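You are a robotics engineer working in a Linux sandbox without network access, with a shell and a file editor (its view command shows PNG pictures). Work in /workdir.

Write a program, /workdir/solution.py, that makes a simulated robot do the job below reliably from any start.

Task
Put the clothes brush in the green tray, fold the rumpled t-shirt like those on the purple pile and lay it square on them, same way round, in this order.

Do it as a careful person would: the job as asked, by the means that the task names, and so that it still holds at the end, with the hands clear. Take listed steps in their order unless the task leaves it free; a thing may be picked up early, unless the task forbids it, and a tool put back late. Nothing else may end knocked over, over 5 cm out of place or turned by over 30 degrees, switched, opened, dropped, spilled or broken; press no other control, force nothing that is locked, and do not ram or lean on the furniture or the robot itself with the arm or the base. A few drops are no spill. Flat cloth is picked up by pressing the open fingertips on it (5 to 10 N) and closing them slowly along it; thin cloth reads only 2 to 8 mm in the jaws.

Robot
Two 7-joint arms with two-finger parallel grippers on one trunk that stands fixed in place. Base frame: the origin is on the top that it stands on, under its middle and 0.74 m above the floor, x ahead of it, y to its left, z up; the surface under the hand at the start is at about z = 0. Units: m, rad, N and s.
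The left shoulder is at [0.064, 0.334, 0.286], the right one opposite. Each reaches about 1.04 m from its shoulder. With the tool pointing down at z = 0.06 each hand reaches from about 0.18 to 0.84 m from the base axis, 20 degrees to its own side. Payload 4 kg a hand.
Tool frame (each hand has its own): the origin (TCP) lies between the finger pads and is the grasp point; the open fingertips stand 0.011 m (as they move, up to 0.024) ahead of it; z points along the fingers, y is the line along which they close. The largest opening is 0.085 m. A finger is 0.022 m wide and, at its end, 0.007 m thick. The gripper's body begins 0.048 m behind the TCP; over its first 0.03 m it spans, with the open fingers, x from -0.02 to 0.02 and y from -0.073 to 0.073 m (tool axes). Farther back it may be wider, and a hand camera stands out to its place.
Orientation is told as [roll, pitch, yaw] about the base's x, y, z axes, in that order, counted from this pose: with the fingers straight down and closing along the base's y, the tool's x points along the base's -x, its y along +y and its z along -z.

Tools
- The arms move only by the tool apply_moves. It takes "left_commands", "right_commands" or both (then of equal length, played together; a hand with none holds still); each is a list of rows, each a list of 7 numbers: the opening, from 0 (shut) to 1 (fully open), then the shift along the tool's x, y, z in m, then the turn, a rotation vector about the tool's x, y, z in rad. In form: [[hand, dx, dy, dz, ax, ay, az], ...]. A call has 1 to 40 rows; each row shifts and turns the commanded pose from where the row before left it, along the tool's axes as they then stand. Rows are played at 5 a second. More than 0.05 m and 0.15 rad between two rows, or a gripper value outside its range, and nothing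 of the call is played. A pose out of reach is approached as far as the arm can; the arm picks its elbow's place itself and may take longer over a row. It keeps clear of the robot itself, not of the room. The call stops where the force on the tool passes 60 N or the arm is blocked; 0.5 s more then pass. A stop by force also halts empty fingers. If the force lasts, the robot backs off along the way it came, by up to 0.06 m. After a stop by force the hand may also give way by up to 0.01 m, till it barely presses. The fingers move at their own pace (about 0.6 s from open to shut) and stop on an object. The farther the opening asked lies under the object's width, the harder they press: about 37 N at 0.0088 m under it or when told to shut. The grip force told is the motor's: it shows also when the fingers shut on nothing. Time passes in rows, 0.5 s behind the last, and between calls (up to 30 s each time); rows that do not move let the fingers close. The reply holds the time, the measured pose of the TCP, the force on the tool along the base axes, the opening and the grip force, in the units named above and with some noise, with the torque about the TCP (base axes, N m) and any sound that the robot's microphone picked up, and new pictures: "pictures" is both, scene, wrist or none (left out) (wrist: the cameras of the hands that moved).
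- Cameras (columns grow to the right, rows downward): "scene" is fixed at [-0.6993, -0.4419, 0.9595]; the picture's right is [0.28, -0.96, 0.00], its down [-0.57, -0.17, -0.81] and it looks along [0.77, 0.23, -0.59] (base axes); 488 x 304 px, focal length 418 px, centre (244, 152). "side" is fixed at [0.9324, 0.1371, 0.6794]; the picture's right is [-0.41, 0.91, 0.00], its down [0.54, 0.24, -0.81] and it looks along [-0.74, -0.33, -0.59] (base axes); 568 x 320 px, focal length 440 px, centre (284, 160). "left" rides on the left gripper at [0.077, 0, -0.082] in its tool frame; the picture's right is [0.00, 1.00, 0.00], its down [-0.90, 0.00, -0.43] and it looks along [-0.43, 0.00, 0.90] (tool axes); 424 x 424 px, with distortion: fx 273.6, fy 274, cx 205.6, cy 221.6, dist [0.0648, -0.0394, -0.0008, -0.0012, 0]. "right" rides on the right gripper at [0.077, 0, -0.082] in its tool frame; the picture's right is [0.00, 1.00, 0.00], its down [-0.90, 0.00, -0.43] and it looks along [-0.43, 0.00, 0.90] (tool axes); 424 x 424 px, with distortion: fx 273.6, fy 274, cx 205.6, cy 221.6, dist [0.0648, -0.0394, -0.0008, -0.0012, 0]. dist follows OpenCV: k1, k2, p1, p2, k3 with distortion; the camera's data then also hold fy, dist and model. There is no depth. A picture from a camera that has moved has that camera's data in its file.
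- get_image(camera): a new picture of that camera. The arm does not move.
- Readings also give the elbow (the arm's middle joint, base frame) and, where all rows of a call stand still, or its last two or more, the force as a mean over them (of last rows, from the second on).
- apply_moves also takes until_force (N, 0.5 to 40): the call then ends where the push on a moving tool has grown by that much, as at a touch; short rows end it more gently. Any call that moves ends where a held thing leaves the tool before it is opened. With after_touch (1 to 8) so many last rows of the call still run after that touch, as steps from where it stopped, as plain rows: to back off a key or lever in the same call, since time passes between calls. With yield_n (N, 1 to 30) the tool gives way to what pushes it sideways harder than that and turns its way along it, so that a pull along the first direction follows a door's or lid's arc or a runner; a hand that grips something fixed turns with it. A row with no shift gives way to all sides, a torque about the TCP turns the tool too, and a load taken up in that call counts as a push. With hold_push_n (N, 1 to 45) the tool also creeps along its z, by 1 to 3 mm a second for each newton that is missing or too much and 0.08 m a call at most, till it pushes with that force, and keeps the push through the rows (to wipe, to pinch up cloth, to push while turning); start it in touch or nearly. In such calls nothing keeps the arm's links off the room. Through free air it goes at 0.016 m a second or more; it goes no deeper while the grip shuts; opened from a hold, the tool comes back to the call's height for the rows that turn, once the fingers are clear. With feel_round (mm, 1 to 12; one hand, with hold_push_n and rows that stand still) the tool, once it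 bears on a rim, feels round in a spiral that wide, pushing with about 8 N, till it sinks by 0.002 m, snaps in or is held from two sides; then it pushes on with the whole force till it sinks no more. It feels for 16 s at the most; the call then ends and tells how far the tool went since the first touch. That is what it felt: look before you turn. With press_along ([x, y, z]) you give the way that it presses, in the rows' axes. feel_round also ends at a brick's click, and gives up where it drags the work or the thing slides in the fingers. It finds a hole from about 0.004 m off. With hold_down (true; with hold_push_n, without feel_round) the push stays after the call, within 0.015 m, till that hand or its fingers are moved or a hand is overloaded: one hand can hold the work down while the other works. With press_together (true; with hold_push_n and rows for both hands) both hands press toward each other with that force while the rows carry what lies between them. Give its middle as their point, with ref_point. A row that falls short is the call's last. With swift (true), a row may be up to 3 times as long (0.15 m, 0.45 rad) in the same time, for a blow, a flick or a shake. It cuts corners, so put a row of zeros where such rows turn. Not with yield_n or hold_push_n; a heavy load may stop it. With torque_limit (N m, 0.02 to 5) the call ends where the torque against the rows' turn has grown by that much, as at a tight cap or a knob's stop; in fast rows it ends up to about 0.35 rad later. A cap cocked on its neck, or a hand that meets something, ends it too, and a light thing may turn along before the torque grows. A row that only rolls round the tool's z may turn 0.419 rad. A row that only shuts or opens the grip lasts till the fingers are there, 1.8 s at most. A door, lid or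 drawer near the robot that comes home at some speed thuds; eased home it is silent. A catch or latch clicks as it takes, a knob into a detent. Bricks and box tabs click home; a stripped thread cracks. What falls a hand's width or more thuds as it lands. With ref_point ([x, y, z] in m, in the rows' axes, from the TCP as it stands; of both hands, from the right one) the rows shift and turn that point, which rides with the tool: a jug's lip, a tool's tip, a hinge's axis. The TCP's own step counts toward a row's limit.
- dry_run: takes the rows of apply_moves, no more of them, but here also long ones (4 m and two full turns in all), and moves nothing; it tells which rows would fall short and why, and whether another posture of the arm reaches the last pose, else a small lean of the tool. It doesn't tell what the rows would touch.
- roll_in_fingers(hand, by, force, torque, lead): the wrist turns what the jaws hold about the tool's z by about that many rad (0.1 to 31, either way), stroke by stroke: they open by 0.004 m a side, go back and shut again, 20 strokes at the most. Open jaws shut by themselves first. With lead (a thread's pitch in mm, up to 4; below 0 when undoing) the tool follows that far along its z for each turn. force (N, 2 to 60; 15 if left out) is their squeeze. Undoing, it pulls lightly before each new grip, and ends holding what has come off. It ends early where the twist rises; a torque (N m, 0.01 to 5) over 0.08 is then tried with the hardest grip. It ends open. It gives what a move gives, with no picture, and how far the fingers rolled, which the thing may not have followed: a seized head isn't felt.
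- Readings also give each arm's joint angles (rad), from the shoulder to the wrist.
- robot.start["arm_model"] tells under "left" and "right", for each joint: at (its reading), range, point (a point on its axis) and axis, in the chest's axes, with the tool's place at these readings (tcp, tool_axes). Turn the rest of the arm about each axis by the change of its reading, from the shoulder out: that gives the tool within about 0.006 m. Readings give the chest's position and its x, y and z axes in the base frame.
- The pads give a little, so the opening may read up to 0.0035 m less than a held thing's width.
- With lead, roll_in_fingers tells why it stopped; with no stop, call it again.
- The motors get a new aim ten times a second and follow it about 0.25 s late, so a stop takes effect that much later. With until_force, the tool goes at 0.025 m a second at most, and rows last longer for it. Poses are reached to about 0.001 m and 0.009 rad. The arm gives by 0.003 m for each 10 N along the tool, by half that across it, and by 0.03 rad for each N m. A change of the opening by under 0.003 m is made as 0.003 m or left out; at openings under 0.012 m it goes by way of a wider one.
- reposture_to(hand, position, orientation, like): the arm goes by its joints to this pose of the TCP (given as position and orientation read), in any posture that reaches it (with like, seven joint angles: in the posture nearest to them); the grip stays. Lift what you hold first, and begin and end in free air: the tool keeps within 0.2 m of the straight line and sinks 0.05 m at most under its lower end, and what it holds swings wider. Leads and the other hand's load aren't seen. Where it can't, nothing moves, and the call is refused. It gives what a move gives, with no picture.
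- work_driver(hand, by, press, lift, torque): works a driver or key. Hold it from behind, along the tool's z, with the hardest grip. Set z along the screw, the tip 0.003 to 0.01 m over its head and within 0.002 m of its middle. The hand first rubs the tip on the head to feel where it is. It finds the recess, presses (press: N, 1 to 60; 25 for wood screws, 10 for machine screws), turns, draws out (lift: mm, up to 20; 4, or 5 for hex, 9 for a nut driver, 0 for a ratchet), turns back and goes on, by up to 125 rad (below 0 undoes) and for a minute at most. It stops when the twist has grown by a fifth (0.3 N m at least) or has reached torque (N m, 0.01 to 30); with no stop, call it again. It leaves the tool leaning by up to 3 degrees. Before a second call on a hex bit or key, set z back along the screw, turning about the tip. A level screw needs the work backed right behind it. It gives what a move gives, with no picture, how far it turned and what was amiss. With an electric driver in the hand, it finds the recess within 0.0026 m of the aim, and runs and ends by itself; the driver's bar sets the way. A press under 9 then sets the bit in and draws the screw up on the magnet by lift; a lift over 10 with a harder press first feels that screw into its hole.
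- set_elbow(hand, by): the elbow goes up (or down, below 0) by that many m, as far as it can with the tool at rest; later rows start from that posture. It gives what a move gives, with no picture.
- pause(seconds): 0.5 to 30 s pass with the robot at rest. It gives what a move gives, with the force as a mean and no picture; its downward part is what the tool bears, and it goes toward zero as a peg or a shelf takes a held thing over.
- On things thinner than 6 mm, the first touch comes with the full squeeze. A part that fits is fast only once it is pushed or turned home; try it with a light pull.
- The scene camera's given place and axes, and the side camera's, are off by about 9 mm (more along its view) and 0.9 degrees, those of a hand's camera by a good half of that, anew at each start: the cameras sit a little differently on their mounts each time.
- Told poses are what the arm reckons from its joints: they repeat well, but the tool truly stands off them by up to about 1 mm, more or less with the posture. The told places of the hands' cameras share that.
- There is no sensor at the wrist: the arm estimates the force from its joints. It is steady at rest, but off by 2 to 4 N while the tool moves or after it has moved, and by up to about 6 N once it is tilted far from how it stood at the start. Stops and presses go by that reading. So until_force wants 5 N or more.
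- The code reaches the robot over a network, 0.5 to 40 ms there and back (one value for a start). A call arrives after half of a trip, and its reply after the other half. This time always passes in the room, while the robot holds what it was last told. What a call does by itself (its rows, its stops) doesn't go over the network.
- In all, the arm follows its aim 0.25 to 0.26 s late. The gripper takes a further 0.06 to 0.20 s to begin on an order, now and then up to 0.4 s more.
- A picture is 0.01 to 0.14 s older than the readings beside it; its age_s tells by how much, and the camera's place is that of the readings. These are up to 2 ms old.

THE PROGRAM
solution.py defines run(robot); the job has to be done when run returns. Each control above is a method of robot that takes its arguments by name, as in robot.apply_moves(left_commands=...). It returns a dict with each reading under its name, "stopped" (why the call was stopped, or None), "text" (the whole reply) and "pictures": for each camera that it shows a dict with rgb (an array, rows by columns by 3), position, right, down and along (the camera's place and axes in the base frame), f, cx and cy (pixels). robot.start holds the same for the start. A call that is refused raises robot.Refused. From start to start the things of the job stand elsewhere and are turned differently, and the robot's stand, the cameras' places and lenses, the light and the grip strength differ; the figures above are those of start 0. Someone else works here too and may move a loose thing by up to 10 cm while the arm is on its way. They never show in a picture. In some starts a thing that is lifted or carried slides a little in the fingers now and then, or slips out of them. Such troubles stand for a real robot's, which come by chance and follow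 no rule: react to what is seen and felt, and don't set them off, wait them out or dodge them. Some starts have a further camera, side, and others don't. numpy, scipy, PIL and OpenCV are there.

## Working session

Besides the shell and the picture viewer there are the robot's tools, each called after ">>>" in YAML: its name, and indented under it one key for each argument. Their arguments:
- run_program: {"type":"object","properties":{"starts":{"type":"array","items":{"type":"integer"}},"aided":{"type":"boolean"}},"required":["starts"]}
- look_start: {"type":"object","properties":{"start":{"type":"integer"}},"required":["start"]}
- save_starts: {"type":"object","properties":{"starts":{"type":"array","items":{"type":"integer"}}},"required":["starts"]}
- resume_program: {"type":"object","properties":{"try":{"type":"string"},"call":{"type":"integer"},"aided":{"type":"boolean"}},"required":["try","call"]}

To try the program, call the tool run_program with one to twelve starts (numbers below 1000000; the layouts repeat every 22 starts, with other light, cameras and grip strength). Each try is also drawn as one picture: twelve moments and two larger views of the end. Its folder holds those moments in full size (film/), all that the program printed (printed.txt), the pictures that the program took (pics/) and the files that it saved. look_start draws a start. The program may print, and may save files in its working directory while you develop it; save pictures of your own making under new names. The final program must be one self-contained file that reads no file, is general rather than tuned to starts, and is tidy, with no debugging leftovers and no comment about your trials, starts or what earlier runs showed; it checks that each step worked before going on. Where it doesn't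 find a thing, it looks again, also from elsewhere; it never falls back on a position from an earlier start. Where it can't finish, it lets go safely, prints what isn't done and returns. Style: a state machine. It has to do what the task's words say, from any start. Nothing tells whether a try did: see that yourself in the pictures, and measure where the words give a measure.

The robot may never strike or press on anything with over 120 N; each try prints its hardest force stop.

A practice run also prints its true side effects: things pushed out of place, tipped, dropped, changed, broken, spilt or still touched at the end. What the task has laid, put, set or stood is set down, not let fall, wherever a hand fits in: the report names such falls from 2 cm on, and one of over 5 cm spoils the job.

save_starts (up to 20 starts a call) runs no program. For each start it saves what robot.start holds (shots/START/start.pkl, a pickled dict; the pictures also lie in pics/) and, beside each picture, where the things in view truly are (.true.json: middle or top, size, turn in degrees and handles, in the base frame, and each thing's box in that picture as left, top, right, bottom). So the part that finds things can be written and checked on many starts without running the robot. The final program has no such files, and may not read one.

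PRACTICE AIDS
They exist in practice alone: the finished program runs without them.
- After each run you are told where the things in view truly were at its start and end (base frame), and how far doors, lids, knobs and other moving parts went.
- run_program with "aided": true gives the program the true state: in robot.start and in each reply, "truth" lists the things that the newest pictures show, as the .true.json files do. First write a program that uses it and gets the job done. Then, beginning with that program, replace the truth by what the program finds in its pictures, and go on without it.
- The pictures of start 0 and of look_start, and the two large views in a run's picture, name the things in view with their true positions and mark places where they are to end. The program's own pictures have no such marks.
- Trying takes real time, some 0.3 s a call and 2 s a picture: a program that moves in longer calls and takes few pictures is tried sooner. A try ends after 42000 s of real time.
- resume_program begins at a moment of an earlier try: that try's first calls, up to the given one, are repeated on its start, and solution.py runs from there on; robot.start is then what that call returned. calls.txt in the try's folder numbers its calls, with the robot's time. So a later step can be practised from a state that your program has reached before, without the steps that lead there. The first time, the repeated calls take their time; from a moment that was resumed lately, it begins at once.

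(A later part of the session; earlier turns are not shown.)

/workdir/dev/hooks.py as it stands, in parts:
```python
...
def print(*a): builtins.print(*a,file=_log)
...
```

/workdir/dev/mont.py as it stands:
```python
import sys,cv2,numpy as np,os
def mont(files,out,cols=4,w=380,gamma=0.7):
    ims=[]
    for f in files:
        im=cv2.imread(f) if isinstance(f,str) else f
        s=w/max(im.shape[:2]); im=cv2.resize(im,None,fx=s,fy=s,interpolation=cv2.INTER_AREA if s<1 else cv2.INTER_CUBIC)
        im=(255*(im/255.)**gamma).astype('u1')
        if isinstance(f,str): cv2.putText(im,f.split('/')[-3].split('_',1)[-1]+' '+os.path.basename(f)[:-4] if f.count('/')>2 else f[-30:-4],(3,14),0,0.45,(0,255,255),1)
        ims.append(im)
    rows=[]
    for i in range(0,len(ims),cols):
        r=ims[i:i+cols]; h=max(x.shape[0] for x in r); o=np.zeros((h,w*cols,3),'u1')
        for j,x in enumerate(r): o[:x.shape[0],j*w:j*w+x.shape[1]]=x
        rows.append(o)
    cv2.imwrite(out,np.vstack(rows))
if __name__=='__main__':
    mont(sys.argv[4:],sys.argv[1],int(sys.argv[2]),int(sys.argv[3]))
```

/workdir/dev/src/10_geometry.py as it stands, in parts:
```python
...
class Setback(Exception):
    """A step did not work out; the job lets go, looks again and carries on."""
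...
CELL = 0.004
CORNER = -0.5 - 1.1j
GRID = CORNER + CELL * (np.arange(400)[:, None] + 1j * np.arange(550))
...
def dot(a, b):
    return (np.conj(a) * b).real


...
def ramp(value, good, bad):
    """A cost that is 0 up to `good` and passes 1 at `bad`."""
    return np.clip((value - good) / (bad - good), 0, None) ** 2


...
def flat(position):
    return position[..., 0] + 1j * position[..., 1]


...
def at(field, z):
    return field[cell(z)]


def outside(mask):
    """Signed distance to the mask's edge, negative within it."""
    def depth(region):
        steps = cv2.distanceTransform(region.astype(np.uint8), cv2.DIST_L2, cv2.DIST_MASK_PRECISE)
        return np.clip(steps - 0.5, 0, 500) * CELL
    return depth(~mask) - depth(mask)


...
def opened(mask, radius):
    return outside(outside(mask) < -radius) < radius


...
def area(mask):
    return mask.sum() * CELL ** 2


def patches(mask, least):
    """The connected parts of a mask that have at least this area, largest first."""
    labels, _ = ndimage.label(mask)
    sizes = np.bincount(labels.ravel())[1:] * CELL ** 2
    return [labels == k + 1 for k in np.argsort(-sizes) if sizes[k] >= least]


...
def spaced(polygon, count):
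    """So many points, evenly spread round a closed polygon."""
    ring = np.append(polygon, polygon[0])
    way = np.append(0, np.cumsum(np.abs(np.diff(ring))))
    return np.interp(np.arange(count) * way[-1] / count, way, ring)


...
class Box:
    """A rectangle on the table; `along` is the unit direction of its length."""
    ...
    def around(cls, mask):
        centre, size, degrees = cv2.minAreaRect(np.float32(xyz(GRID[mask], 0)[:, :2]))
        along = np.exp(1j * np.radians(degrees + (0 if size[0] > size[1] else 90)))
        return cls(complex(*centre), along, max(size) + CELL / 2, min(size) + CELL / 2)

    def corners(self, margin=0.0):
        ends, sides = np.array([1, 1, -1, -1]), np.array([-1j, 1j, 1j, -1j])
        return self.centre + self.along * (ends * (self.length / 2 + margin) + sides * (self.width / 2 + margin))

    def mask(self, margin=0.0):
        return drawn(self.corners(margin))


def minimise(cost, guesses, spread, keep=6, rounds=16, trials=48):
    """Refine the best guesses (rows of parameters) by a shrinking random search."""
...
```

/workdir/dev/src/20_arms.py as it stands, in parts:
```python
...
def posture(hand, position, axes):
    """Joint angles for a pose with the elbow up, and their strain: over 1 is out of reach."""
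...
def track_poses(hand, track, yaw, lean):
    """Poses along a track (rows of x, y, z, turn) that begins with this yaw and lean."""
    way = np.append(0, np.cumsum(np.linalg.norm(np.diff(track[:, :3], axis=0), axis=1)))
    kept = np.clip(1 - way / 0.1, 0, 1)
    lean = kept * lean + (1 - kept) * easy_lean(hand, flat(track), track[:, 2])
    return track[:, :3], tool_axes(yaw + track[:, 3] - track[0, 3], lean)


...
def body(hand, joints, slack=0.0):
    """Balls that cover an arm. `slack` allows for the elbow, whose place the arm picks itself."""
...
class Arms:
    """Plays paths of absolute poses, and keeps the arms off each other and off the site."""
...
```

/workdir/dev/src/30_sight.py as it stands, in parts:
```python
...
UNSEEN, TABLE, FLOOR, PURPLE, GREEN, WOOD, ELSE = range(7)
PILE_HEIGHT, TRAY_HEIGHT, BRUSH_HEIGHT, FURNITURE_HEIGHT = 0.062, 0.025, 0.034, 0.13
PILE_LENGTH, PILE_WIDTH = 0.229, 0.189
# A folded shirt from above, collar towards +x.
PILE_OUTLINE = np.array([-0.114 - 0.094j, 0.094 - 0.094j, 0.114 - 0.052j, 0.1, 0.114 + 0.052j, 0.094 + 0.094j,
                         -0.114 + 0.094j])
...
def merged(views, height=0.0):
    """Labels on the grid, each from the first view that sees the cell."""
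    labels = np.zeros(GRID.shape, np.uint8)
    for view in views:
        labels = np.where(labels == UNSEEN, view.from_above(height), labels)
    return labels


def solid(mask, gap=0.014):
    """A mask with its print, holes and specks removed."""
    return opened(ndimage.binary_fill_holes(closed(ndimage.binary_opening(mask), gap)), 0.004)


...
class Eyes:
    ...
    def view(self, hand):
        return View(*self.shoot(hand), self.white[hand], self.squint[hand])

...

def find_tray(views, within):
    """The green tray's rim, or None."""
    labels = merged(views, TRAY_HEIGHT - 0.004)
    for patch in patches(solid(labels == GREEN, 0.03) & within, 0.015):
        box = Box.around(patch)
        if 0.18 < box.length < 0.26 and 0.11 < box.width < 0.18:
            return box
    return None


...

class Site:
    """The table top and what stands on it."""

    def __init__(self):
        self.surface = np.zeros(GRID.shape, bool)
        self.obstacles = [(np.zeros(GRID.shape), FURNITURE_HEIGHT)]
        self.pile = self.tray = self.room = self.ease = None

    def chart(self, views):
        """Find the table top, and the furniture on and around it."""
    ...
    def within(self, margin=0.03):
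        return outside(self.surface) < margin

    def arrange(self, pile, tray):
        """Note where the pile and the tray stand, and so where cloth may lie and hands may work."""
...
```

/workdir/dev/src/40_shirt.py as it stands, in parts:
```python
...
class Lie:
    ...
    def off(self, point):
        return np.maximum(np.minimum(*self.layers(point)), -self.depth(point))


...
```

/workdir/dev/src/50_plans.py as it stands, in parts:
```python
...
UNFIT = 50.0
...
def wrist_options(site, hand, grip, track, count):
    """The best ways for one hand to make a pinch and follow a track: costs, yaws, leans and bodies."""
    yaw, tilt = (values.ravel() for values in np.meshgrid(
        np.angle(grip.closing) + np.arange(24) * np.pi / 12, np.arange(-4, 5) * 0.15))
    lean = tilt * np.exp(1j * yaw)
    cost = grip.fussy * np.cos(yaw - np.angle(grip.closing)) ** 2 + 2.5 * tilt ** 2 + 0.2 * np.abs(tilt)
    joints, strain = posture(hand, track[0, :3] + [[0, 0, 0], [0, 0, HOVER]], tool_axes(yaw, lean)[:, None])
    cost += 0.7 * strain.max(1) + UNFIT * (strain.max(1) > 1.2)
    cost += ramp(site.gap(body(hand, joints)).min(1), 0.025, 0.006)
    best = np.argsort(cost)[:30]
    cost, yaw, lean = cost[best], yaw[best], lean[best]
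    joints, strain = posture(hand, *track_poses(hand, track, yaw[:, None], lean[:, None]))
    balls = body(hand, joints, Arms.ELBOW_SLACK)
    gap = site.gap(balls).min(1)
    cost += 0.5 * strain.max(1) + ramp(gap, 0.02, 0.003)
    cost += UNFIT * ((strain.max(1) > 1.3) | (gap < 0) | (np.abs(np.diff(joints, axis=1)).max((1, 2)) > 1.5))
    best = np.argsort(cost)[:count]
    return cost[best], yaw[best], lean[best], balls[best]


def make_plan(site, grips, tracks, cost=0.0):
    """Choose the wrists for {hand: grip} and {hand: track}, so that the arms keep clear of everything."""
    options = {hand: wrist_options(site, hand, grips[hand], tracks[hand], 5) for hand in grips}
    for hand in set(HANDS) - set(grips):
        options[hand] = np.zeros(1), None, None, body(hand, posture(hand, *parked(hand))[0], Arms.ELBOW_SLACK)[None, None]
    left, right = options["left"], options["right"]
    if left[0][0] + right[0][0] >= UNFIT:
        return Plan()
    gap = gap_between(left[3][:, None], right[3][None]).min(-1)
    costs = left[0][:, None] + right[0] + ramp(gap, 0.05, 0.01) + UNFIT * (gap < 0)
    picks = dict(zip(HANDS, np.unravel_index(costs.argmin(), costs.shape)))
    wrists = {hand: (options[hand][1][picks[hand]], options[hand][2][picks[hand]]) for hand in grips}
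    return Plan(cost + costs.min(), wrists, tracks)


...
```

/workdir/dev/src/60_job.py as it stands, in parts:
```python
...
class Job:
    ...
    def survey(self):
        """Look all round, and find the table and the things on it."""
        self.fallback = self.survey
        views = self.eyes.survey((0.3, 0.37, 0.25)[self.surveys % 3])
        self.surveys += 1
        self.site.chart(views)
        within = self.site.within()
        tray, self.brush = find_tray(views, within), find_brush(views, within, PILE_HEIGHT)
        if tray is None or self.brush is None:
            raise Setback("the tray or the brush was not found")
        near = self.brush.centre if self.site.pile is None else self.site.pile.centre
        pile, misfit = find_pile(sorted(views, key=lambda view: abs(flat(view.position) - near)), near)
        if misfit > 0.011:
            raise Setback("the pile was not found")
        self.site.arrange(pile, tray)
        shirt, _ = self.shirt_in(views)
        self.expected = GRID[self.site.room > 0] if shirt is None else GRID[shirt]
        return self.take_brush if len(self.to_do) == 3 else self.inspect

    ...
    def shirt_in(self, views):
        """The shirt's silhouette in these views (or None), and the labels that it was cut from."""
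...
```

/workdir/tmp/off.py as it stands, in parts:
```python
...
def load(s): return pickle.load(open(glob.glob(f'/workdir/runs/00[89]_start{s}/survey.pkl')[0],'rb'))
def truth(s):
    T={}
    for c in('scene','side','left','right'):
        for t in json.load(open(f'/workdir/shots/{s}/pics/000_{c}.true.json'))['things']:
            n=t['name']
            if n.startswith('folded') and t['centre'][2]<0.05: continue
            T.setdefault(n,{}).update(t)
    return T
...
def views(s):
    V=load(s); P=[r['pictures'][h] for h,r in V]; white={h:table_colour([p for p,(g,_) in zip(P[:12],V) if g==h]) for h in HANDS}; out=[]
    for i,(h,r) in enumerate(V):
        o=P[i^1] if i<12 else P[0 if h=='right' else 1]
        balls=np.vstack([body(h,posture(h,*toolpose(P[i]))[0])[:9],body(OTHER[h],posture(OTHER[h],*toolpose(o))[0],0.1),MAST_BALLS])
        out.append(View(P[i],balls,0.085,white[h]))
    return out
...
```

```bash
cd /workdir && cat dev/hooks.py dev/mock.py dev/build.sh tmp/off.py
```

```text
# ============================================================ development hooks (not in the final program)
import builtins,re,os,pickle,time
_log=open('log.txt','a',buffering=1)
def print(*a): builtins.print(*a,file=_log)
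START=int((re.findall(r'start(\d+)',os.getcwd()) or ['0'])[-1])
def _c(z): return '(%.3f,%.3f)'%(np.real(z),np.imag(z))
_send=Arms.send
def send(self,commands,options):
    t0=self.reply['t']; w=time.time(); m=_send(self,commands,options); r=self.reply
    print('   t%.1f +%.1f r%.0f n%d'%(r['t'],r['t']-t0,time.time()-w,len(next(iter(commands.values())))),*[k[:5] for k,v in options.items() if v],*['%s %s F%s w%.1f'%(h[0],np.round(r[h+'_position'],3).tolist(),np.round(r[h+'_ft_force']).astype(int).tolist(),1e3*r[h+'_grip_width']) for h in HANDS if h+'_commands' in commands],'miss %.0f'%(1e3*m) if m>0.008 else '',r['stopped'] or '')
    extra=[l for l in r['text'].split('\n') if l and not l.startswith(('t:','left_','right_','chest'))]
    if extra: print('      !',' | '.join(extra)[:400])
    return m
Arms.send=send
_look=Eyes.look; LAST=[]
def look(self,points,height=0.66,unlike=()):
    v=_look(self,points,height,unlike); LAST.append(v); del LAST[:-3]; return v
Eyes.look=look
_sq=squint_between
def squint_between(a,b): s=_sq(a,b); print('squint',_c(s*1e3)); return s
NIMG=[0]
def picture(job,name,z=0.004,lines=(),dots=(),centre=None,view=None):
    v=view or LAST[-1]; im=v.from_above(z,v.picture['rgb'])[:,:,::-1]; K=2
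    c=job.cloth.middle if centre is None else centre; i,j=cell(c); i=int(np.clip(i,90,309)); j=int(np.clip(j,90,459))
    fine=GRID[i-90,j-90]+CELL/K*(np.arange(180*K)[:,None]+1j*np.arange(180*K))
    im=cv2.remap(v.picture['rgb'],*v.pixels(xyz(fine,z)),cv2.INTER_CUBIC)[:,:,::-1].copy()
    def px(p): q=(np.atleast_1d(p)-fine[0,0])/CELL*K; return np.int32(np.round(np.stack([q.imag,q.real],-1)))
    for l,col in lines: cv2.polylines(im,[px(l)],False,col,1)
    for d,col in dots: cv2.circle(im,px(d)[0].tolist(),3,col,1)
    im=np.ascontiguousarray(im[::-1,::-1]); cv2.putText(im,'%d %s'%(START,name),(3,352),0,0.45,(255,255,255),1)
    NIMG[0]+=1; cv2.imwrite('d_%02d.png'%NIMG[0],im); print('picture',NIMG[0],name)
_pinch=Job.pinch
def pinch(self,plan,thick=False):
    lines=[]; dots=[]
    if plan.tracks:
        for h,t in plan.tracks.items():
            col=(0,255,0) if h=='left' else (0,128,255); y,l=plan.wrists[h]; p=flat(t[0]); lines+=[(p+np.array([-0.021j,0.021j])*np.exp(1j*y),col)]; dots+=[(flat(t[-1]),col)]
            print('  plan',h,_c(p),'->',_c(flat(t[-1])),'yaw %.2f lean %.2f cost %.2f'%(y,abs(l),plan.cost))
    if STATE[0] in('spread','fold_side'): lines.append((self.lie.place(spaced(OUTLINE,150)),(0,200,200)))
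    picture(self,STATE[0]+' %.1f'%plan.cost,lines=lines,dots=dots,view=SHIRTVIEW[0])
    _pinch(self,plan,thick)
Job.pinch=pinch
SHIRTVIEW=[None]; _see=Job.see_shirt
def see_shirt(self):
    n=[0]; first=[]; old=self.eyes.look
    def l(*a,**k): v=old(*a,**k); first.append(v); return v
    self.eyes.look=l
    try: c=_see(self)
    finally: del self.eyes.look
    SHIRTVIEW[0]=first[0]; b=Box.around(c.mask); print('shirt area %.4f box %.3f x %.3f print %.4f views %d'%(area(c.mask),b.length,b.width,area(c.emblem),len(first)),_c(c.middle))
    pickle.dump((np.packbits(c.mask),np.packbits(c.emblem),self.site.pile.__dict__,self.site.tray.__dict__),open('m_%02d.pkl'%(NIMG[0]+1),'wb')); return c
Job.see_shirt=see_shirt
_fit=fit_lie
def fit_lie(mask,creased,near=None):
    l,c=_fit(mask,creased,near); print('  fit',creased,'%.1f'%(1e3*c),*(['crease at hem/shoulder %.0f %.0f'%tuple(1e3*l.depth(l.spread(y)) for y in(0,0.39j))] if near else [])); return l,c
STATE=['']
def _wrap(name):
    f=getattr(Job,name)
    def g(self):
        STATE[0]=name; print('==',name,'t',self.arms.reply['t']); return f(self)
    g.__name__=name; setattr(Job,name,g)
_arr=Site.arrange
def arrange(self,pile,tray): print('  pile',_c(pile.centre),'%.0f'%np.degrees(np.angle(pile.along)),'tray',_c(tray.centre)); _arr(self,pile,tray)
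Site.arrange=arrange
def finish_hooks():
    for n in [n for n in 'survey take_brush place_brush check_brush inspect draw_out open_strip spread fold_side fold_half stack check_stack adjust'.split() if hasattr(Job,n)]: _wrap(n)
# geometric stand-in for robot and cloth: checks logic, row limits, reach and clearances
import sys,os,pickle,json,copy,glob,builtins,traceback
s=int(sys.argv[1]); d=f'/workdir/tmp/m_start{s}'; os.makedirs(d,exist_ok=True); os.chdir(d)
for f in glob.glob('*'): os.remove(f)
sys.path.insert(0,'/workdir'); import importlib.util
spec=importlib.util.spec_from_file_location('sol','/workdir/solution.py'); sol=importlib.util.module_from_spec(spec); sys.modules['sol']=sol; spec.loader.exec_module(sol); globals().update({k:v for k,v in vars(sol).items() if not k.startswith('__')})
rng=np.random.default_rng(s); L=s%22; SLIP=float(os.environ.get('SLIP',0))
S=pickle.load(open('/workdir/tmp/sites_plain.pkl','rb'))[L]
class Mock:
    class Refused(Exception): pass
    def __init__(m):
        m.start=pickle.load(open(f'/workdir/shots/{L}/start.pkl','rb')); m.st={k:v for k,v in m.start.items() if k!='pictures'}; m.st['text']=''
        m.p={h:np.array(m.st[h+'_position']) for h in HANDS}; m.R={h:Rotation.from_euler('xyz',m.st[h+'_orientation']).as_matrix()@POINTING_DOWN for h in HANDS}
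        m.pile=Box(*S['pile'],0.229,0.189); m.tray=Box(*S['tray'],0.21,0.13); m.brush=Box(*S['brush'],0.15,0.042); m.bz=0.096; m.bh=None
        m.own=GRID[OFF_SHIRT<0]; m.pos=S['heap']+0.12*unit(m.own-MIDDLE)*np.abs(np.sin(m.own.real*17+m.own.imag*11))*(0.8+0.2*np.cos(3*np.angle(m.own-MIDDLE))); m.face=-np.ones(len(m.own)); m.layer=np.zeros(len(m.own)); m.z=0.004; m.folds=0
        m.held={}; m.path={}; m.sq={h:complex(*rng.normal(0,0.007,2)) for h in HANDS}; print('true squint',{h:np.round(v*1e3,1) for h,v in m.sq.items()})
        tex=cv2.GaussianBlur(rng.normal(size=GRID.shape),(0,0),2)*20; bg=np.where(S['surface'][...,None],[160,150,130],np.where(S['furniture'][...,None],[110,60,25],[140,105,65]))+tex[...,None]; m.bg=bg.clip(0,255).astype('u1')
        m.print=at(EMBLEM.mask(),m.own)&((m.own.imag<0.268)|(rng.random(len(m.own))<0.35)); m.bad=0
    def apply_moves(m,swift=False,until_force=None,**kw):
        hs=[h for h in HANDS if h+'_commands' in kw]; n=len(kw[hs[0]+'_commands']); assert 0<n<=40 and all(len(kw[h+'_commands'])==n for h in hs); m.st['stopped']=None
        for i in range(n):
            Q={}
            for h in hs:
                r=kw[h+'_commands'][i]; k=3 if swift else 1
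                assert 0<=r[0]<=1 and np.linalg.norm(r[1:4])<=0.05*k and np.linalg.norm(r[4:])<=0.15*k,(h,i,r,swift)
                m.p[h]=m.p[h]+m.R[h]@r[1:4]; m.R[h]=m.R[h]@Rotation.from_rotvec(r[4:]).as_matrix()
                q,c=posture(h,m.p[h],m.R[h]); old=np.array(m.st[h+'_joint angles'])*JOINT_SIGNS[h]; q[6]+=2*np.pi*np.round((old[6]-q[6])/2/np.pi)
                if c>1.6 and m.st['t']>3 or abs(q[6])>3.05 or m.p[h][2]<0.02: print('BAD pose',h,np.round(m.p[h],3),np.round(q,2),c); m.bad+=1
                m.st[h+'_joint angles']=q*JOINT_SIGNS[h]; m.grip(h,r[0]*0.085)
            g=gap_between(*[body(h,np.array(m.st[h+'_joint angles'])*JOINT_SIGNS[h]) for h in HANDS])
            if g<0.01: print('BAD gap',g); m.bad+=1
            if m.held and rng.random()<SLIP and all(m.p[h][2]>0.06 for h in m.held):
                h=list(m.held)[0]; del m.held[h]; m.st[h+'_grip_width']=0.; m.st['stopped']='slip'; m.folds=0; m.pos=flat(m.p[h])+0.1*unit(m.own-MIDDLE)*np.abs(np.sin(m.own.real*17+m.own.imag*11)); break
        for h in hs: m.st[h+'_position']=m.p[h].tolist(); m.st[h+'_orientation']=Rotation.from_matrix(m.R[h]@POINTING_DOWN.T).as_euler('xyz').tolist()
        if m.held and all(m.open[h] for h in m.held): m.drop()
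        m.st['t']+=0.5+0.2*n; return dict(m.st)
    open={}
    def grip(m,h,w):
        p=m.p[h]; was=m.st[h+'_grip_width']; m.open[h]=w>0.02; yaw=np.angle(flat(m.R[h][:,1]))
        if m.bh==h:
            m.brush=replace(m.brush,centre=flat(p),along=1j*np.exp(1j*yaw)); m.bz=p[2]+0.009
            if w>0.045: m.bh=None; m.bz=0.038
            else: w=0.0416
        elif w<0.04<was and abs(flat(p)-m.brush.centre)<0.02 and abs(p[2]-m.bz)<0.02: m.bh=h; w=0.0416
        if w<0.003:
            k=np.abs(m.pos-flat(p))<0.012
            if h not in m.held and p[2]<0.06+m.z and k.any() and was>0.003: m.held[h]=np.flatnonzero(k)[np.argmin(np.abs(m.pos[k]-flat(p)))]; m.path[h]=[]
            if h in m.held: w=0.004; m.path[h].append((flat(p),p[2],yaw))
        m.st[h+'_grip_width']=w
    def drop(m):
        P={h:np.array(m.path[h]) for h in m.held}; H_=dict(m.held); m.held={}; h=list(P)[0]; a=P[h]; top=a[:,1].real.max(); end=a[-1,0]
        if top<0.045: return
        far=a[np.abs(a[:,0]-end)>0.05]; back=unit(far[-1,0]-end) if len(far) else 1
        if top<0.14:
            mid=np.mean([(p[0,0]+p[-1,0])/2 for p in P.values()]); u=unit(a[0,0]-end); k=dot(u,m.pos-mid)>0
            m.pos[k]=mirror(m.pos[k],mid,1j*u); m.face[k]*=-1; m.layer[k]=2*m.layer.max()+1-m.layer[k]; m.folds+=1
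        elif m.folds>=3:
            turn=np.exp(1j*(a[-1,2]-a[0,2]).real); rel=(m.pos-a[0,0])*turn
            if dot(back,rel.mean())<0: rel=mirror(rel,0,1j*back); m.face*=-1; m.layer*=-1
            m.pos=end+rel; m.z=a[-1,1].real-0.025
        elif len(P)==1:
            r=m.own-m.own[H_[h]]; m.pos=end+back*(np.abs(r)+1j*0.07*np.sin(4*np.angle(r))*np.minimum(np.abs(r)/0.2,1)*np.minimum((np.abs(r).max()-np.abs(r))/0.1+0.2,1)); m.face=np.sign(np.cos(4*np.angle(r))); m.layer=np.angle(r); m.folds=0
        else:
            l,r=m.own[H_['left']],m.own[H_['right']]; A,B=P['left'][-1,0],P['right'][-1,0]; w=(m.own-(l+r)/2)/unit(l-r); E=unit(A-B); sd=np.sign(cross(E,back))
            v=w.imag*np.sign(w.imag.mean()); v=np.where(v.min()>-0.06,v,np.abs(v))
            m.pos=(A+B)/2+E*w.real*np.clip(abs(A-B)/abs(l-r),0,1)+1j*E*sd*v; m.face=sd*np.where(v==w.imag,1,-1); m.layer=np.sign(w.imag); m.folds=0
    def get_image(m,camera):
        R=m.R[camera]; p=dict(m.start['pictures'][camera]); c,sn=np.cos(CAMERA_PITCH),np.sin(CAMERA_PITCH); p.update(position=m.p[camera]+R@CAMERA_IN_TOOL,right=R[:,1],down=R@[-c,0,-sn],along=R@[-sn,0,c])
        e=m.sq[camera]; al=p['along']+e.real*p['right']-e.imag*p['down']; al/=np.linalg.norm(al); ri=np.cross(p['down'],al); ri/=np.linalg.norm(ri); v=View.__new__(View); v.picture=p; v.position=p['position']; v.axes=np.array([ri,np.cross(al,ri),al])
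        K=np.array([[p['f'],0,p['cx']],[0,p['fy'],p['cy']],[0,0,1.]]); n=cv2.undistortPoints(np.stack(np.meshgrid(np.arange(424.),np.arange(424.)),-1).reshape(-1,1,2),K,np.array(p['dist']))[:,0]
        d=np.c_[n,np.ones(len(n))]@v.axes; z=(flat(v.position-d*v.position[2]/np.minimum(d[:,2:],-0.01))-CORNER)/CELL
        im=cv2.remap(m.bg,np.float32(z.imag).reshape(424,424),np.float32(z.real).reshape(424,424),cv2.INTER_LINEAR,borderValue=(140,105,65))
        def px(z,h): return np.int32(np.round(np.stack(v.pixels(xyz(z,h)),-1)*8))
        def vis(z,h): return (xyz(np.mean(z),h)-v.position)@v.axes[2]>0.08
        def prism(z,lo,hi,col):
            for h in np.linspace(lo,hi,6):
                if vis(z,h): cv2.fillPoly(im,[px(spaced(z,60),h)],col,cv2.LINE_AA,3)
        def cloth():
            r=274*0.0032/max(v.position[2]-m.z,0.1)*8; o=np.argsort(m.layer,kind='stable')
            for q,w in zip(px(m.pos[o],m.z).tolist(),(m.print&(m.face>0))[o]): cv2.circle(im,q,int(r),(160,145,135) if w else (75,22,60),-1,8,3)
        prism(m.tray.corners(),0,0.025,(35,90,35))
        if m.z<0.05: cloth()
        prism(m.pile.centre+m.pile.along*PILE_OUTLINE,0,0.06,(75,22,60)); prism(Box(m.pile.centre-0.06*m.pile.along,m.pile.along,0.02,0.12).corners(),0.06,0.06,(160,145,135))
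        if m.z>=0.05: cloth()
        prism(m.brush.corners(),m.bz-0.01,m.bz,(190,125,52))
        p['rgb']=(im+rng.normal(0,2,im.shape)).clip(0,255).astype('u1'); return {'pictures':{camera:p},'stopped':None}
m=Mock()
try: sol.run(m)
except Exception: builtins.print(traceback.format_exc()[-900:])
log=open('log.txt').read().split('\n'); ab={'draw_out':'D','open_strip':'O','spread':'S','fold_side':'F','fold_half':'H','stack':'T'}
own=(m.pos-m.pile.centre)/m.pile.along; neck=own[np.abs(m.own-0.4j)<0.01].mean()
builtins.print(s,'t%.0f'%m.st['t'],'bad',m.bad,' '.join(ab.get(l.split()[2],'?')+l.split()[3] for l in log if l.startswith('picture') and len(l.split())>3),'|',[l[:60] for l in log if ': ' in l and not l.startswith((' ','true'))][:4],log[-2][:20],'neck %.3f %.3f'%(neck.real,neck.imag))
#!/bin/bash
# usage: build.sh [variant file]  -> dev build with hooks; build.sh final -> clean build
cd /workdir
if [ "$1" = final ]; then cat dev/src/*.py > solution.py; else cat dev/src/*.py dev/hooks.py $1 > solution.py; echo "finish_hooks()" >> solution.py; fi
python3 -m py_compile solution.py && wc -l solution.py
import glob,pickle,json,sys,time
sys.path.insert(0,'/workdir/dev')
from mont import mont
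for f in sorted(glob.glob('/workdir/dev/src/[1-5]*.py')): exec(compile(open(f).read(),f,'exec'))
np.set_printoptions(precision=3,suppress=True,linewidth=200)
def load(s): return pickle.load(open(glob.glob(f'/workdir/runs/00[89]_start{s}/survey.pkl')[0],'rb'))
def truth(s):
    T={}
    for c in('scene','side','left','right'):
        for t in json.load(open(f'/workdir/shots/{s}/pics/000_{c}.true.json'))['things']:
            n=t['name']
            if n.startswith('folded') and t['centre'][2]<0.05: continue
            T.setdefault(n,{}).update(t)
    return T
def toolpose(p):
    y=p['right']; x=-0.902*p['down']-0.431*p['along']; R=np.stack([x,y,np.cross(x,y)],1); return p['position']-R@CAMERA_IN_TOOL,R
def views(s):
    V=load(s); P=[r['pictures'][h] for h,r in V]; white={h:table_colour([p for p,(g,_) in zip(P[:12],V) if g==h]) for h in HANDS}; out=[]
    for i,(h,r) in enumerate(V):
        o=P[i^1] if i<12 else P[0 if h=='right' else 1]
        balls=np.vstack([body(h,posture(h,*toolpose(P[i]))[0])[:9],body(OTHER[h],posture(OTHER[h],*toolpose(o))[0],0.1),MAST_BALLS])
        out.append(View(P[i],balls,0.085,white[h]))
    return out
def px(z): i=(np.asarray(z)-CORNER)/CELL; return np.int32(np.round(np.stack([i.imag,i.real],-1)))
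def poly(im,z,col,closed_=True): cv2.polylines(im,[px(z)],closed_,col,1)
def edge(im,m,col): cv2.drawContours(im,cv2.findContours(m.astype('u1'),cv2.RETR_LIST,cv2.CHAIN_APPROX_NONE)[0],-1,col,1)
def up(im): return np.ascontiguousarray(im[::-1,::-1])
PAL=np.array([(0,0,0),(200,200,200),(90,140,170),(140,30,140),(40,160,40),(0,140,255),(120,60,30)],'u1')
```

```bash
cd /workdir && dev/build.sh && (for s in $(seq 0 21); do echo $s; done | xargs -P2 -I{} python3 dev/mock.py {} 2>&1 | cut -c1-420)
```

```text
1637 solution.py
0 t160 bad 0 D14.4 D7.0 O0.2 S1.2 F0.1 F0.3 H0.4 T0.1 | [] Done. neck 0.091 0.001
1 t601 bad 0 D14.4 D7.1 O0.8 S4.1 S4.2 S4.5 S5.2 S4.4 S4.5 S4.2 S5.2 S4.3 S4.3 S4.2 S5.2 S4.3 S4.4 S4.2 S5.2 S4.3 S4.6 S4.3 S5.2 S4.3 S4.4 S4.3 S5.2 S4.3 S4.6 S4.3 S5.2 S4.3 S4.4 | ['Not done: fold the t-shirt; lay it on the pile'] Not done: fold the t neck 0.405 0.147
2 t612 bad 0 D14.3 D7.3 O1.0 S3.5 S3.9 S3.7 S3.9 S3.9 S3.8 S3.9 S3.8 S3.9 S3.9 S3.9 S3.9 S3.8 S3.7 S3.9 S3.8 S3.7 S3.9 S3.8 S3.9 S3.8 S3.9 S3.8 S3.9 S3.8 S3.9 S3.8 S3.9 S3.8 S3.9 | ['check_brush: the brush is not in the tray', 'take_brush: the brush is out of reach', 'Not done: fold the t-shirt; lay it on the pile'] Not done: fold the t neck 0.180 0.403
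4 t161 bad 0 D14.4 O0.4 S3.0 S1.6 F0.4 F0.4 H0.0 T0.2 | [] Done. neck 0.092 0.002
3 t534 bad 0 D15.4 D8.8 D5.8 D5.6 D5.7 D5.7 D5.7 D5.7 D5.7 D5.7 D5.7 D5.7 D5.7 D5.7 D5.7 D5.7 D5.7 D5.7 D5.7 D5.7 D5.7 D5.7 D5.7 D5.7 D5.7 D5.7 D5.7 D5.7 D5.7 D5.7 D5.7 D5.7 D5.7 | ['Not done: fold the t-shirt; lay it on the pile'] Not done: fold the t neck -0.272 0.311
5 t571 bad 0 D14.3 D7.6 O1.4 S4.8 S5.0 S7.3 S5.3 S7.1 S5.3 S7.1 S5.3 S7.1 S5.3 S7.1 S5.3 S7.1 S5.3 S7.1 S5.3 S7.1 S5.3 S7.1 S5.3 S7.1 S5.3 S7.1 S5.3 S7.1 S5.3 S7.1 S5.3 S7.1 S5.3 | ['Not done: fold the t-shirt; lay it on the pile'] Not done: fold the t neck 0.098 0.337
6 t509 bad 0 D14.3 D7.7 O2.6 S5.7 S5.6 S5.4 S5.7 S5.6 S5.6 S5.5 S5.7 S5.5 S5.6 S5.5 S5.7 S5.5 S5.6 S5.5 S5.7 S5.6 S5.6 S5.5 S5.7 S5.5 S5.6 S5.5 S5.7 S5.5 S5.6 S5.5 S5.7 S5.5 S5.6 | ['Not done: fold the t-shirt; lay it on the pile'] Not done: fold the t neck 0.224 0.357
8 t151 bad 0 D14.3 D7.1 O1.1 S4.4 F0.8 F1.2 H0.0 T0.0 | [] Done. neck 0.089 -0.002
7 t567 bad 0 D14.3 D7.2 O1.1 S3.5 S3.7 S6.0 S5.3 S6.1 S4.3 S3.6 S5.7 F0.6 F2.8 D12.4 O1.1 S5.3 S7.1 S5.3 S5.9 S4.3 S3.6 S5.7 F0.7 F2.8 D12.3 O1.1 S5.3 S7.3 S5.3 S5.9 S4.3 S3.6 S5.7 | ['fold_side: there is no free way for the arms', 'fold_side: there is no free way for the arms', 'Not done: fold the t-shirt; lay it on the pile'] Not done: fold the t neck -0.352 0.243
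9 t169 bad 0 D14.5 O1.1 S3.5 S4.7 F0.4 F0.4 H0.0 T0.3 | [] Done. neck 0.089 0.003
10 t169 bad 0 D14.2 D6.6 O0.4 S3.1 S4.8 F0.4 F0.6 H0.0 T1.3 | [] Done. neck 0.092 -0.004
11 t249 bad 0 D14.3 D7.1 O1.1 S3.9 S4.1 S4.2 S6.4 S5.7 S4.9 F0.7 F0.9 H2.1 T0.0 | [] Done. neck 0.092 -0.005
13 t164 bad 0 D14.3 D7.5 O0.8 S3.6 S3.8 S6.0 F0.6 F1.1 S6.8 S6.8 S6.8 S6.8 S6.8 S6.8 S6.8 S6.8 S6.8 S6.8 S6.8 S6.8 S6.8 S6.8 | ['fold_side: there is no free way for the arms', 'spread: there is no free way for the arms', 'spread: there is no free way for the arms', 'spread: there is no free way for the arms'] Not done: fold the t neck -0.061 0.178
12 t520 bad 0 D14.3 D7.7 O3.1 S8.6 S12.1 S6.3 S5.7 S5.7 S5.7 S5.7 S5.7 S5.7 S5.7 S5.7 S5.7 S5.7 S5.7 S5.7 S5.7 S5.7 S5.7 S5.7 S5.7 S5.7 S5.7 S5.7 S5.7 S5.7 S5.7 S5.7 S5.7 S5.7 S5.7 | ['Not done: fold the t-shirt; lay it on the pile'] Not done: fold the t neck -0.034 0.373
14 t227 bad 0 D14.2 D7.7 O2.2 S4.9 S6.2 S5.8 S7.2 S5.6 F0.5 F1.4 H0.0 T0.0 | [] Done. neck 0.091 -0.003
15 t176 bad 0 D14.4 D7.3 O0.2 S1.4 S1.2 F0.2 F0.4 H0.0 T0.1 | [] Done. neck 0.093 0.001
16 t168 bad 0 D14.5 D7.9 O0.2 S3.1 S2.5 F0.2 F0.9 H0.0 T0.0 | [] Done. neck 0.090 -0.003
17 t122 bad 0  | ['take_brush: the brush is not in the fingers', 'take_brush: the brush has been moved', 'take_brush: the brush has been moved', 'take_brush: the brush has been moved'] Not done: put the br neck 0.171 0.302
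18 t151 bad 0 D14.2 D7.6 O0.2 S3.1 F0.1 F0.5 H0.0 T0.3 | [] Done. neck 0.090 0.007
19 t213 bad 0 D14.4 D7.4 O0.7 S3.5 S4.7 S4.1 S3.8 F0.9 F1.4 H1.9 T0.3 | ['check_brush: the brush is not in the tray'] Done. neck 0.090 0.001
20 t167 bad 0 D14.5 D7.2 O0.4 S1.6 S2.3 F0.2 F0.5 H0.0 T0.1 | [] Done. neck 0.090 -0.001
21 t155 bad 0 D14.2 D7.3 O0.3 S5.0 F0.0 F0.9 H0.0 T0.2 | [] Done. neck 0.092 -0.005
```

```bash
cd /workdir && head -30 tmp/m_start17/log.txt | cut -c1-160; echo; grep -n -B12 "not in the tray" tmp/m_start2/log.txt | cut -c1-160; grep -n -B8 "no free way" tmp/m_start13/log.txt | head -30 | cut -c1-160
```

```text
true squint {'left': np.complex128(7.7+2.4j), 'right': np.complex128(-3.8-8.8j)}
== survey t 0.0
   t2.7 +2.7 r0 n11 swift l [0.329, 0.366, 0.533] F[0, 0, 0] w85.0 r [0.329, -0.366, 0.533] F[0, 0, 0] w85.0  
   t4.2 +1.5 r0 n5 swift l [0.322, 0.401, 0.533] F[0, 0, 0] w85.0 r [0.322, -0.401, 0.533] F[0, 0, 0] w85.0  
   t5.7 +1.5 r0 n5 swift l [0.181, 0.567, 0.533] F[0, 0, 0] w85.0 r [0.305, -0.226, 0.533] F[0, 0, 0] w85.0  
   t6.8 +1.1 r0 n3 swift r [0.181, -0.093, 0.533] F[0, 0, 0] w85.0  
   t9.3 +2.5 r0 n10 swift l [0.305, 0.226, 0.533] F[0, 0, 0] w85.0 r [0.181, -0.567, 0.533] F[0, 0, 0] w85.0  
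   t10.4 +1.1 r0 n3 swift l [0.181, 0.093, 0.533] F[0, 0, 0] w85.0  
squint (8.698,2.606)
squint (-3.347,-9.102)
  pile (0.989,0.615) 110 tray (0.172,-0.110)
== take_brush t 10.4
   t12.9 +2.5 r0 n10 swift l [0.725, 0.536, 0.353] F[0, 0, 0] w85.0 r [0.222, -0.582, 0.46] F[0, 0, 0] w85.0  
   t14.0 +1.1 r0 n3 swift l [0.555, 0.483, 0.548] F[0, 0, 0] w85.0  
   t15.5 +1.5 r0 n5 swift l [0.56, 0.394, 0.125] F[0, 0, 0] w72.0  
   t16.4 +0.9 r0 n2 l [0.56, 0.394, 0.065] F[0, 0, 0] w72.0  
   t17.3 +0.9 r0 n2 until l [0.56, 0.394, 0.025] F[0, 0, 0] w72.0  
   t18.0 +0.7 r0 n1 l [0.56, 0.394, 0.025] F[0, 0, 0] w22.0  
   t19.7 +1.7 r0 n6 l [0.56, 0.394, 0.24] F[0, 0, 0] w22.0  
take_brush: the brush is not in the fingers
   t20.4 +0.7 r0 n1 l [0.56, 0.394, 0.24] F[0, 0, 0] w60.0 r [0.222, -0.582, 0.46] F[0, 0, 0] w60.0  
== take_brush t 20.399999999999995
   t23.5 +3.1 r0 n13 swift l [0.222, 0.582, 0.46] F[0, 0, 0] w85.0 r [0.508, 0.208, 0.353] F[0, 0, 0] w85.0  
   t26.6 +3.1 r0 n13 swift l [0.566, 0.429, 0.125] F[0, 0, 0] w72.0 r [0.222, -0.582, 0.46] F[0, 0, 0] w85.0  
take_brush: the brush has been moved
   t27.3 +0.7 r0 n1 l [0.566, 0.429, 0.125] F[0, 0, 0] w60.0 r [0.222, -0.582, 0.46] F[0, 0, 0] w60.0  
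   t28.2 +0.9 r0 n2 swift l [0.566, 0.429, 0.2] F[0, 0, 0] w60.0  
== take_brush t 28.199999999999996
   t30.9 +2.7 r0 n11 swift l [0.222, 0.582, 0.46] F[0, 0, 0] w85.0 r [0.481, 0.191, 0.348] F[0, 0, 0] w85.0  
   t33.6 +2.7 r0 n11 swift l [0.572, 0.434, 0.125] F[0, 0, 0] w72.0 r [0.222, -0.582, 0.46] F[0, 0, 0] w85.0  

16-   t15.6 +0.9 r0 n2 until r [0.222, -0.047, 0.087] F[0, 0, 0] w72.0  
17-   t16.3 +0.7 r0 n1 r [0.222, -0.047, 0.087] F[0, 0, 0] w41.6  
18-   t17.6 +1.3 r0 n4 r [0.222, -0.047, 0.24] F[0, 0, 0] w41.6  
19-== place_brush t 17.6
20-   t19.7 +2.1 r0 n8 swift r [0.665, -0.441, 0.24] F[0, 0, 0] w41.6  
21-   t20.8 +1.1 r0 n3 r [0.665, -0.441, 0.14] F[0, 0, 0] w41.6  
22-   t22.1 +1.3 r0 n4 r [0.665, -0.441, 0.06] F[0, 0, 0] w41.6  
23-   t23.0 +0.9 r0 n2 until r [0.665, -0.441, 0.022] F[0, 0, 0] w41.6  
24-   t23.7 +0.7 r0 n1 r [0.665, -0.441, 0.022] F[0, 0, 0] w62.0  
25-   t24.8 +1.1 r0 n3 swift r [0.665, -0.441, 0.2] F[0, 0, 0] w62.0  
26-== check_brush t 24.800000000000004
27-   t26.3 +1.5 r0 n5 swift r [0.519, -0.472, 0.359] F[0, 0, 0] w85.0  
28:check_brush: the brush is not in the tray
143-   t138.7 +3.1 r0 n13 swift l [0.222, 0.582, 0.46] F[0, 0, 0] w85.0 r [0.337, -0.288, 0.559] F[0, 0, 0] w85.0  
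144-  pile (0.217,-0.063) -127 tray (0.723,-0.508)
145-shirt area 0.1070 box 0.423 x 0.335 print 0.0000 views 1 (0.448,-0.310)
146-  fit True 2.0 crease at hem/shoulder 90 89
147-== fold_side t 138.7
148-  plan right (0.454,-0.522) -> (0.542,-0.475) yaw 1.28 lean 0.00 cost 1.15
149-  plan left (0.246,-0.314) -> (0.483,-0.187) yaw 0.28 lean 0.00 cost 1.15
150-picture 8 fold_side 1.1
151:fold_side: there is no free way for the arms
--
154-   t140.3 +0.9 r0 n2 swift l [0.222, 0.582, 0.46] F[0, 0, 0] w85.0 r [0.337, -0.288, 0.559] F[0, 0, 0] w85.0  
155-shirt area 0.1071 box 0.423 x 0.335 print 0.0000 views 1 (0.448,-0.310)
156-  fit False 26.3
157-  fit True 1.9
158-== spread t 140.29999999999998
159-  plan left (0.246,-0.314) -> (0.245,-0.264) yaw 0.02 lean 0.00 cost 6.75
160-  plan right (0.453,-0.522) -> (0.291,-0.560) yaw 1.29 lean 0.00 cost 6.75
161-picture 9 spread 6.8
162:spread: there is no free way for the arms
--
165-   t141.9 +0.9 r0 n2 swift l [0.222, 0.582, 0.46] F[0, 0, 0] w85.0 r [0.337, -0.288, 0.559] F[0, 0, 0] w85.0  
166-shirt area 0.1070 box 0.423 x 0.335 print 0.0000 views 1 (0.448,-0.310)
167-  fit False 26.2
168-  fit True 1.9
169-== spread t 141.89999999999998
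170-  plan left (0.246,-0.314) -> (0.245,-0.264) yaw 0.02 lean 0.00 cost 6.75
171-  plan right (0.453,-0.522) -> (0.291,-0.560) yaw 1.29 lean 0.00 cost 6.75
172-picture 10 spread 6.8
173:spread: there is no free way for the arms
--
```

```bash
cd /workdir && python3 - <<'E'
import pickle
S=pickle.load(open('tmp/sites_plain.pkl','rb'))[17]; print({k:v for k,v in S.items() if k not in('surface','furniture')})
E
cat tmp/t_site.py | head -40; ls tmp/m_start17
```

```text
{'pile': ((0.565+0.411j), np.complex128(-0.9781476007338056+0.20791169081775945j)), 'tray': ((0.171-0.116j), np.complex128(-0.9902680687415704+0.13917310096006547j)), 'brush': ((0.559+0.403j), np.complex128(-1+6.123233995736766e-17j)), 'heap': (0.335+0.061j)}
exec(open('/workdir/tmp/off.py').read())
out=[]; sites={}
for s in range(22):
    t0=time.time(); V=views(s); W=[v for i,v in enumerate(V[:12]) if i not in(4,11)]; T=truth(s); site=Site(); site.chart(W)
    def nearest(z): return sorted(W,key=lambda v:abs(flat(v.position)-z))
    tray=find_tray(W,site.surface); brush=find_brush(W,site.surface)
    if tray is None or brush is None: print(s,'missing',tray,brush); continue
    pile,c=find_pile(nearest(brush.centre),brush.centre); site.arrange(pile,tray); sites[s]=site
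    def err(b,t,per): return '(%3.0f mm %4.0f deg %.3f %.3f)'%(1e3*abs(b.centre-complex(*t.get('centre',t.get('top'))[:2])),(np.degrees(np.angle(b.along))-t['yaw']-90+per/2)%per-per/2,b.length,b.width)
    p2,c2=find_pile(V[12:13],brush.centre); b2=find_brush(V[12:13],site.surface)
    print(s,'tray',err(tray,T['green tray'],180),'brush',err(brush,T['clothes brush'],180),'pile',err(pile,T['folded school t-shirt'],360)[:17],'%.4f'%c,err(p2,T['folded school t-shirt'],360)[:17],'%.4f'%c2,b2 and err(b2,T['clothes brush'],180),'%.1f'%(time.time()-t0))
    im=PAL[merged(W)]; edge(im,site.surface,(255,255,0)); edge(im,site.obstacles[0][0]<0,(0,0,255)); poly(im,pile.corners(),(0,255,255)); poly(im,tray.corners(),(0,255,255))
    if s in(0,1,2,3,4,5,9,11,14,19,21,6): out.append(up(im))
mont(out,'/workdir/tmp/a.png',4,380,1)
pickle.dump({s:v.__dict__ for s,v in sites.items()},open('/workdir/tmp/sites.pkl','wb'))
log.txt
```

```bash
cd /workdir && python3 - <<'E'
import re
p='dev/src/30_sight.py'; s=open(p).read()
a=s.index('def find_tray('); b=s.index('class Site:')
s=s[:a]+'''def fit_outline(outline, mask, unseen, near, search):
    """Where, near a point, an outline lies best on a mask: its centre, its direction and the misfit."""
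    distance, seen, outline = outside(mask), outside(unseen) > 0.012, spaced(outline, 48)

    def misfit(params):
        place = params[:, :1] + 1j * params[:, 1:2]
        edge, inner = (place + np.exp(1j * params[:, 2:]) * outline * scale for scale in (1, 0.6))
        return (np.where(at(seen, edge), np.minimum(np.abs(between_cells(distance, edge)), 0.014), 0.012).mean(1)
                + 0.03 * (at(seen, inner) & ~at(mask, inner)).mean(1))

    guesses = np.random.default_rng(0).uniform(-1, 1, (3000, 3)) * [search, search, np.pi] + [near.real, near.imag, 0]
    (x, y, angle), cost = minimise(misfit, guesses, [0.012, 0.012, 0.12], keep=8)
    return complex(x, y), np.exp(1j * angle), cost


def find_tray(views, within):
    """The green tray's rim, or None."""
    labels = merged(views, TRAY_HEIGHT - 0.004)
    rim = Box(0j, 1, TRAY_LENGTH, TRAY_WIDTH)
    for patch in patches(solid(labels == GREEN, 0.03) & within, 0.015):
        centre, along, misfit = fit_outline(rim.corners(), patch, labels == UNSEEN, GRID[patch].mean(), 0.03)
        if misfit < 0.006:
            return replace(rim, centre=centre, along=along)
    return None


def find_brush(views, within, height):
    """The brush's wooden back, taken to be at this height; or None."""
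    for patch in patches(opened(merged(views, height) == WOOD, 0.006) & within, 0.0015):
        box = Box.around(patch)
        if 0.115 < box.length < 0.19 and box.width < 0.075:
            return box
    return None


def find_pile(views, near, search=0.12):
    """The pile near a point, with `along` towards its collar, and how ill the outline fits."""
    top, foot = merged(views, PILE_HEIGHT - 0.006), merged(views, 0.01)
    purple = solid(np.isin(top, (PURPLE, WOOD))) & solid(np.isin(foot, (PURPLE, WOOD, UNSEEN)))
    centre, along, misfit = fit_outline(PILE_OUTLINE, purple, top == UNSEEN, near, search)
    pile = Box(centre, along, PILE_LENGTH, PILE_WIDTH)
    emblem = pile.mask(-0.015) & np.isin(top, (TABLE, ELSE))
    if area(emblem) > 3e-4 and dot(pile.along, GRID[emblem].mean() - pile.centre) > 0.01:
        pile.along = -pile.along
    return pile, misfit


def pick_out_pile(views, within):
    """Of the purple things in view, the one that is squared up or has the brush on it; or None."""
    top, options = merged(views, PILE_HEIGHT), [(0.01, None)]
    for patch in patches(opened(solid(np.isin(top, (PURPLE, WOOD)) & within), 0.03), 0.02):
        if area(patch & (top == PURPLE)) > 0.012:
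            near = GRID[patch].mean()
            pile, misfit = find_pile(sorted(views, key=lambda view: abs(flat(view.position) - near)), near, 0.2)
            options.append((misfit - 0.006 * (area(pile.mask() & (top == WOOD)) > 0.002), pile))
    return min(options, key=lambda option: option[0])[1]


'''+s[b:]
s=s.replace("PILE_LENGTH, PILE_WIDTH = 0.229, 0.189\n","PILE_LENGTH, PILE_WIDTH, TRAY_LENGTH, TRAY_WIDTH = 0.229, 0.189, 0.212, 0.132\n")
open(p,'w').write(s)

p='dev/src/10_geometry.py'; s=open(p).read()
s=s.replace('''def outside(mask):''','''def between_cells(field, z):
    index = (z - CORNER) / CELL
    return ndimage.map_coordinates(field, [index.real, index.imag], order=1, mode="nearest")


def outside(mask):''')
open(p,'w').write(s)

p='dev/src/50_plans.py'; s=open(p).read()
s=s.replace('''    joints, strain = posture(hand, *track_poses(hand, track, yaw[:, None], lean[:, None]))
    balls = body(hand, joints, Arms.ELBOW_SLACK)
''','''    above = joints[best, 1:]
    joints, strain = posture(hand, *track_poses(hand, track, yaw[:, None], lean[:, None]))
    balls = body(hand, np.concatenate([above, joints], 1), Arms.ELBOW_SLACK)
''')
s=s.replace("ramp(gap, 0.05, 0.01) + UNFIT * (gap < 0)","ramp(gap, 0.05, 0.01) + UNFIT * (gap < 0.002)")
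open(p,'w').write(s)

p='dev/src/60_job.py'; s=open(p).read()
a=s.index('        tray, self.brush = find_tray'); b=s.index('        shirt, _ = self.shirt_in(views)')
s=s[:a]+'''        pile, tray = pick_out_pile(views, within), find_tray(views, within)
        if pile is None or tray is None:
            raise Setback("the pile or the tray was not found")
        self.site.arrange(pile, tray)
        self.brush = (find_brush(views, pile.mask(0.06), PILE_HEIGHT + BRUSH_HEIGHT)
                      or find_brush(views, self.site.within(0), BRUSH_HEIGHT))
        if self.brush is None:
            raise Setback("the brush was not found")
'''+s[b:]
open(p,'w').write(s)
E
cat > tmp/t_site.py <<'E'
exec(open('/workdir/tmp/off.py').read())
for s in range(22):
    t0=time.time(); V=views(s); W=[v for i,v in enumerate(V[:12]) if i not in(4,11)]; T=truth(s); site=Site(); site.chart(W); w=site.within()
    tray=find_tray(W,w); pile=pick_out_pile(W,w); brush=pile and find_brush(W,pile.mask(0.06),0.096)
    def err(b,t,per): return b and '(%3.0f mm %4.0f deg)'%(1e3*abs(b.centre-complex(*t.get('centre',t.get('top'))[:2])),(np.degrees(np.angle(b.along))-t['yaw']-90+per/2)%per-per/2)
    print(s,'tray',err(tray,T['green tray'],180),'brush',err(brush,T['clothes brush'],180),'pile',err(pile,T['folded school t-shirt'],360),'%.1f'%(time.time()-t0))
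E
python3 tmp/t_site.py
```

```text
0 tray (  5 mm   -1 deg) brush (  7 mm    1 deg) pile ( 10 mm    2 deg) 1.1
1 tray (  5 mm   -1 deg) brush (  6 mm   -1 deg) pile (  5 mm    1 deg) 0.8
2 tray (  9 mm   -0 deg) brush (  5 mm    1 deg) pile (  4 mm    5 deg) 1.2
3 tray (  5 mm   -1 deg) brush (  3 mm    1 deg) pile (  2 mm    3 deg) 1.1
4 tray (  5 mm   -0 deg) brush (  6 mm    1 deg) pile (  7 mm    0 deg) 1.2
5 tray (  7 mm   -0 deg) brush ( 12 mm   -2 deg) pile ( 12 mm   -1 deg) 1.3
6 tray (  4 mm   -0 deg) brush (  4 mm    0 deg) pile (  3 mm   -2 deg) 0.8
7 tray (  2 mm   -1 deg) brush (  3 mm   -1 deg) pile (  1 mm    4 deg) 1.1
8 tray (  9 mm   -0 deg) brush (  7 mm   -0 deg) pile ( 11 mm   -1 deg) 1.0
9 tray (  8 mm   -0 deg) brush (  3 mm    1 deg) pile (  9 mm   -0 deg) 0.9
10 tray ( 10 mm    1 deg) brush (  6 mm    1 deg) pile (  4 mm    2 deg) 1.1
11 tray ( 12 mm    2 deg) brush (  6 mm    1 deg) pile (  6 mm   -3 deg) 1.2
12 tray (  8 mm    0 deg) brush (  7 mm   -1 deg) pile ( 10 mm    0 deg) 1.1
13 tray ( 18 mm    1 deg) brush ( 11 mm   -1 deg) pile ( 12 mm    2 deg) 1.2
14 tray (  9 mm   -1 deg) brush (  5 mm   -1 deg) pile (  8 mm   -4 deg) 1.1
15 tray (  2 mm    2 deg) brush (  4 mm   -1 deg) pile (  8 mm    4 deg) 1.2
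16 tray (  4 mm   -1 deg) brush (  6 mm    1 deg) pile (  4 mm    2 deg) 1.2
17 tray (  7 mm   -0 deg) brush (  5 mm    0 deg) pile (  4 mm    0 deg) 1.3
18 tray (  6 mm   -2 deg) brush (  9 mm   -2 deg) pile (  9 mm   -0 deg) 1.1
19 tray ( 10 mm   -0 deg) brush (  4 mm    1 deg) pile ( 12 mm    5 deg) 1.1
20 tray (  1 mm   -2 deg) brush (  5 mm   -0 deg) pile (  2 mm   -1 deg) 1.1
21 tray (  7 mm   -1 deg) brush (  2 mm   -1 deg) pile (  9 mm    4 deg) 1.3
```

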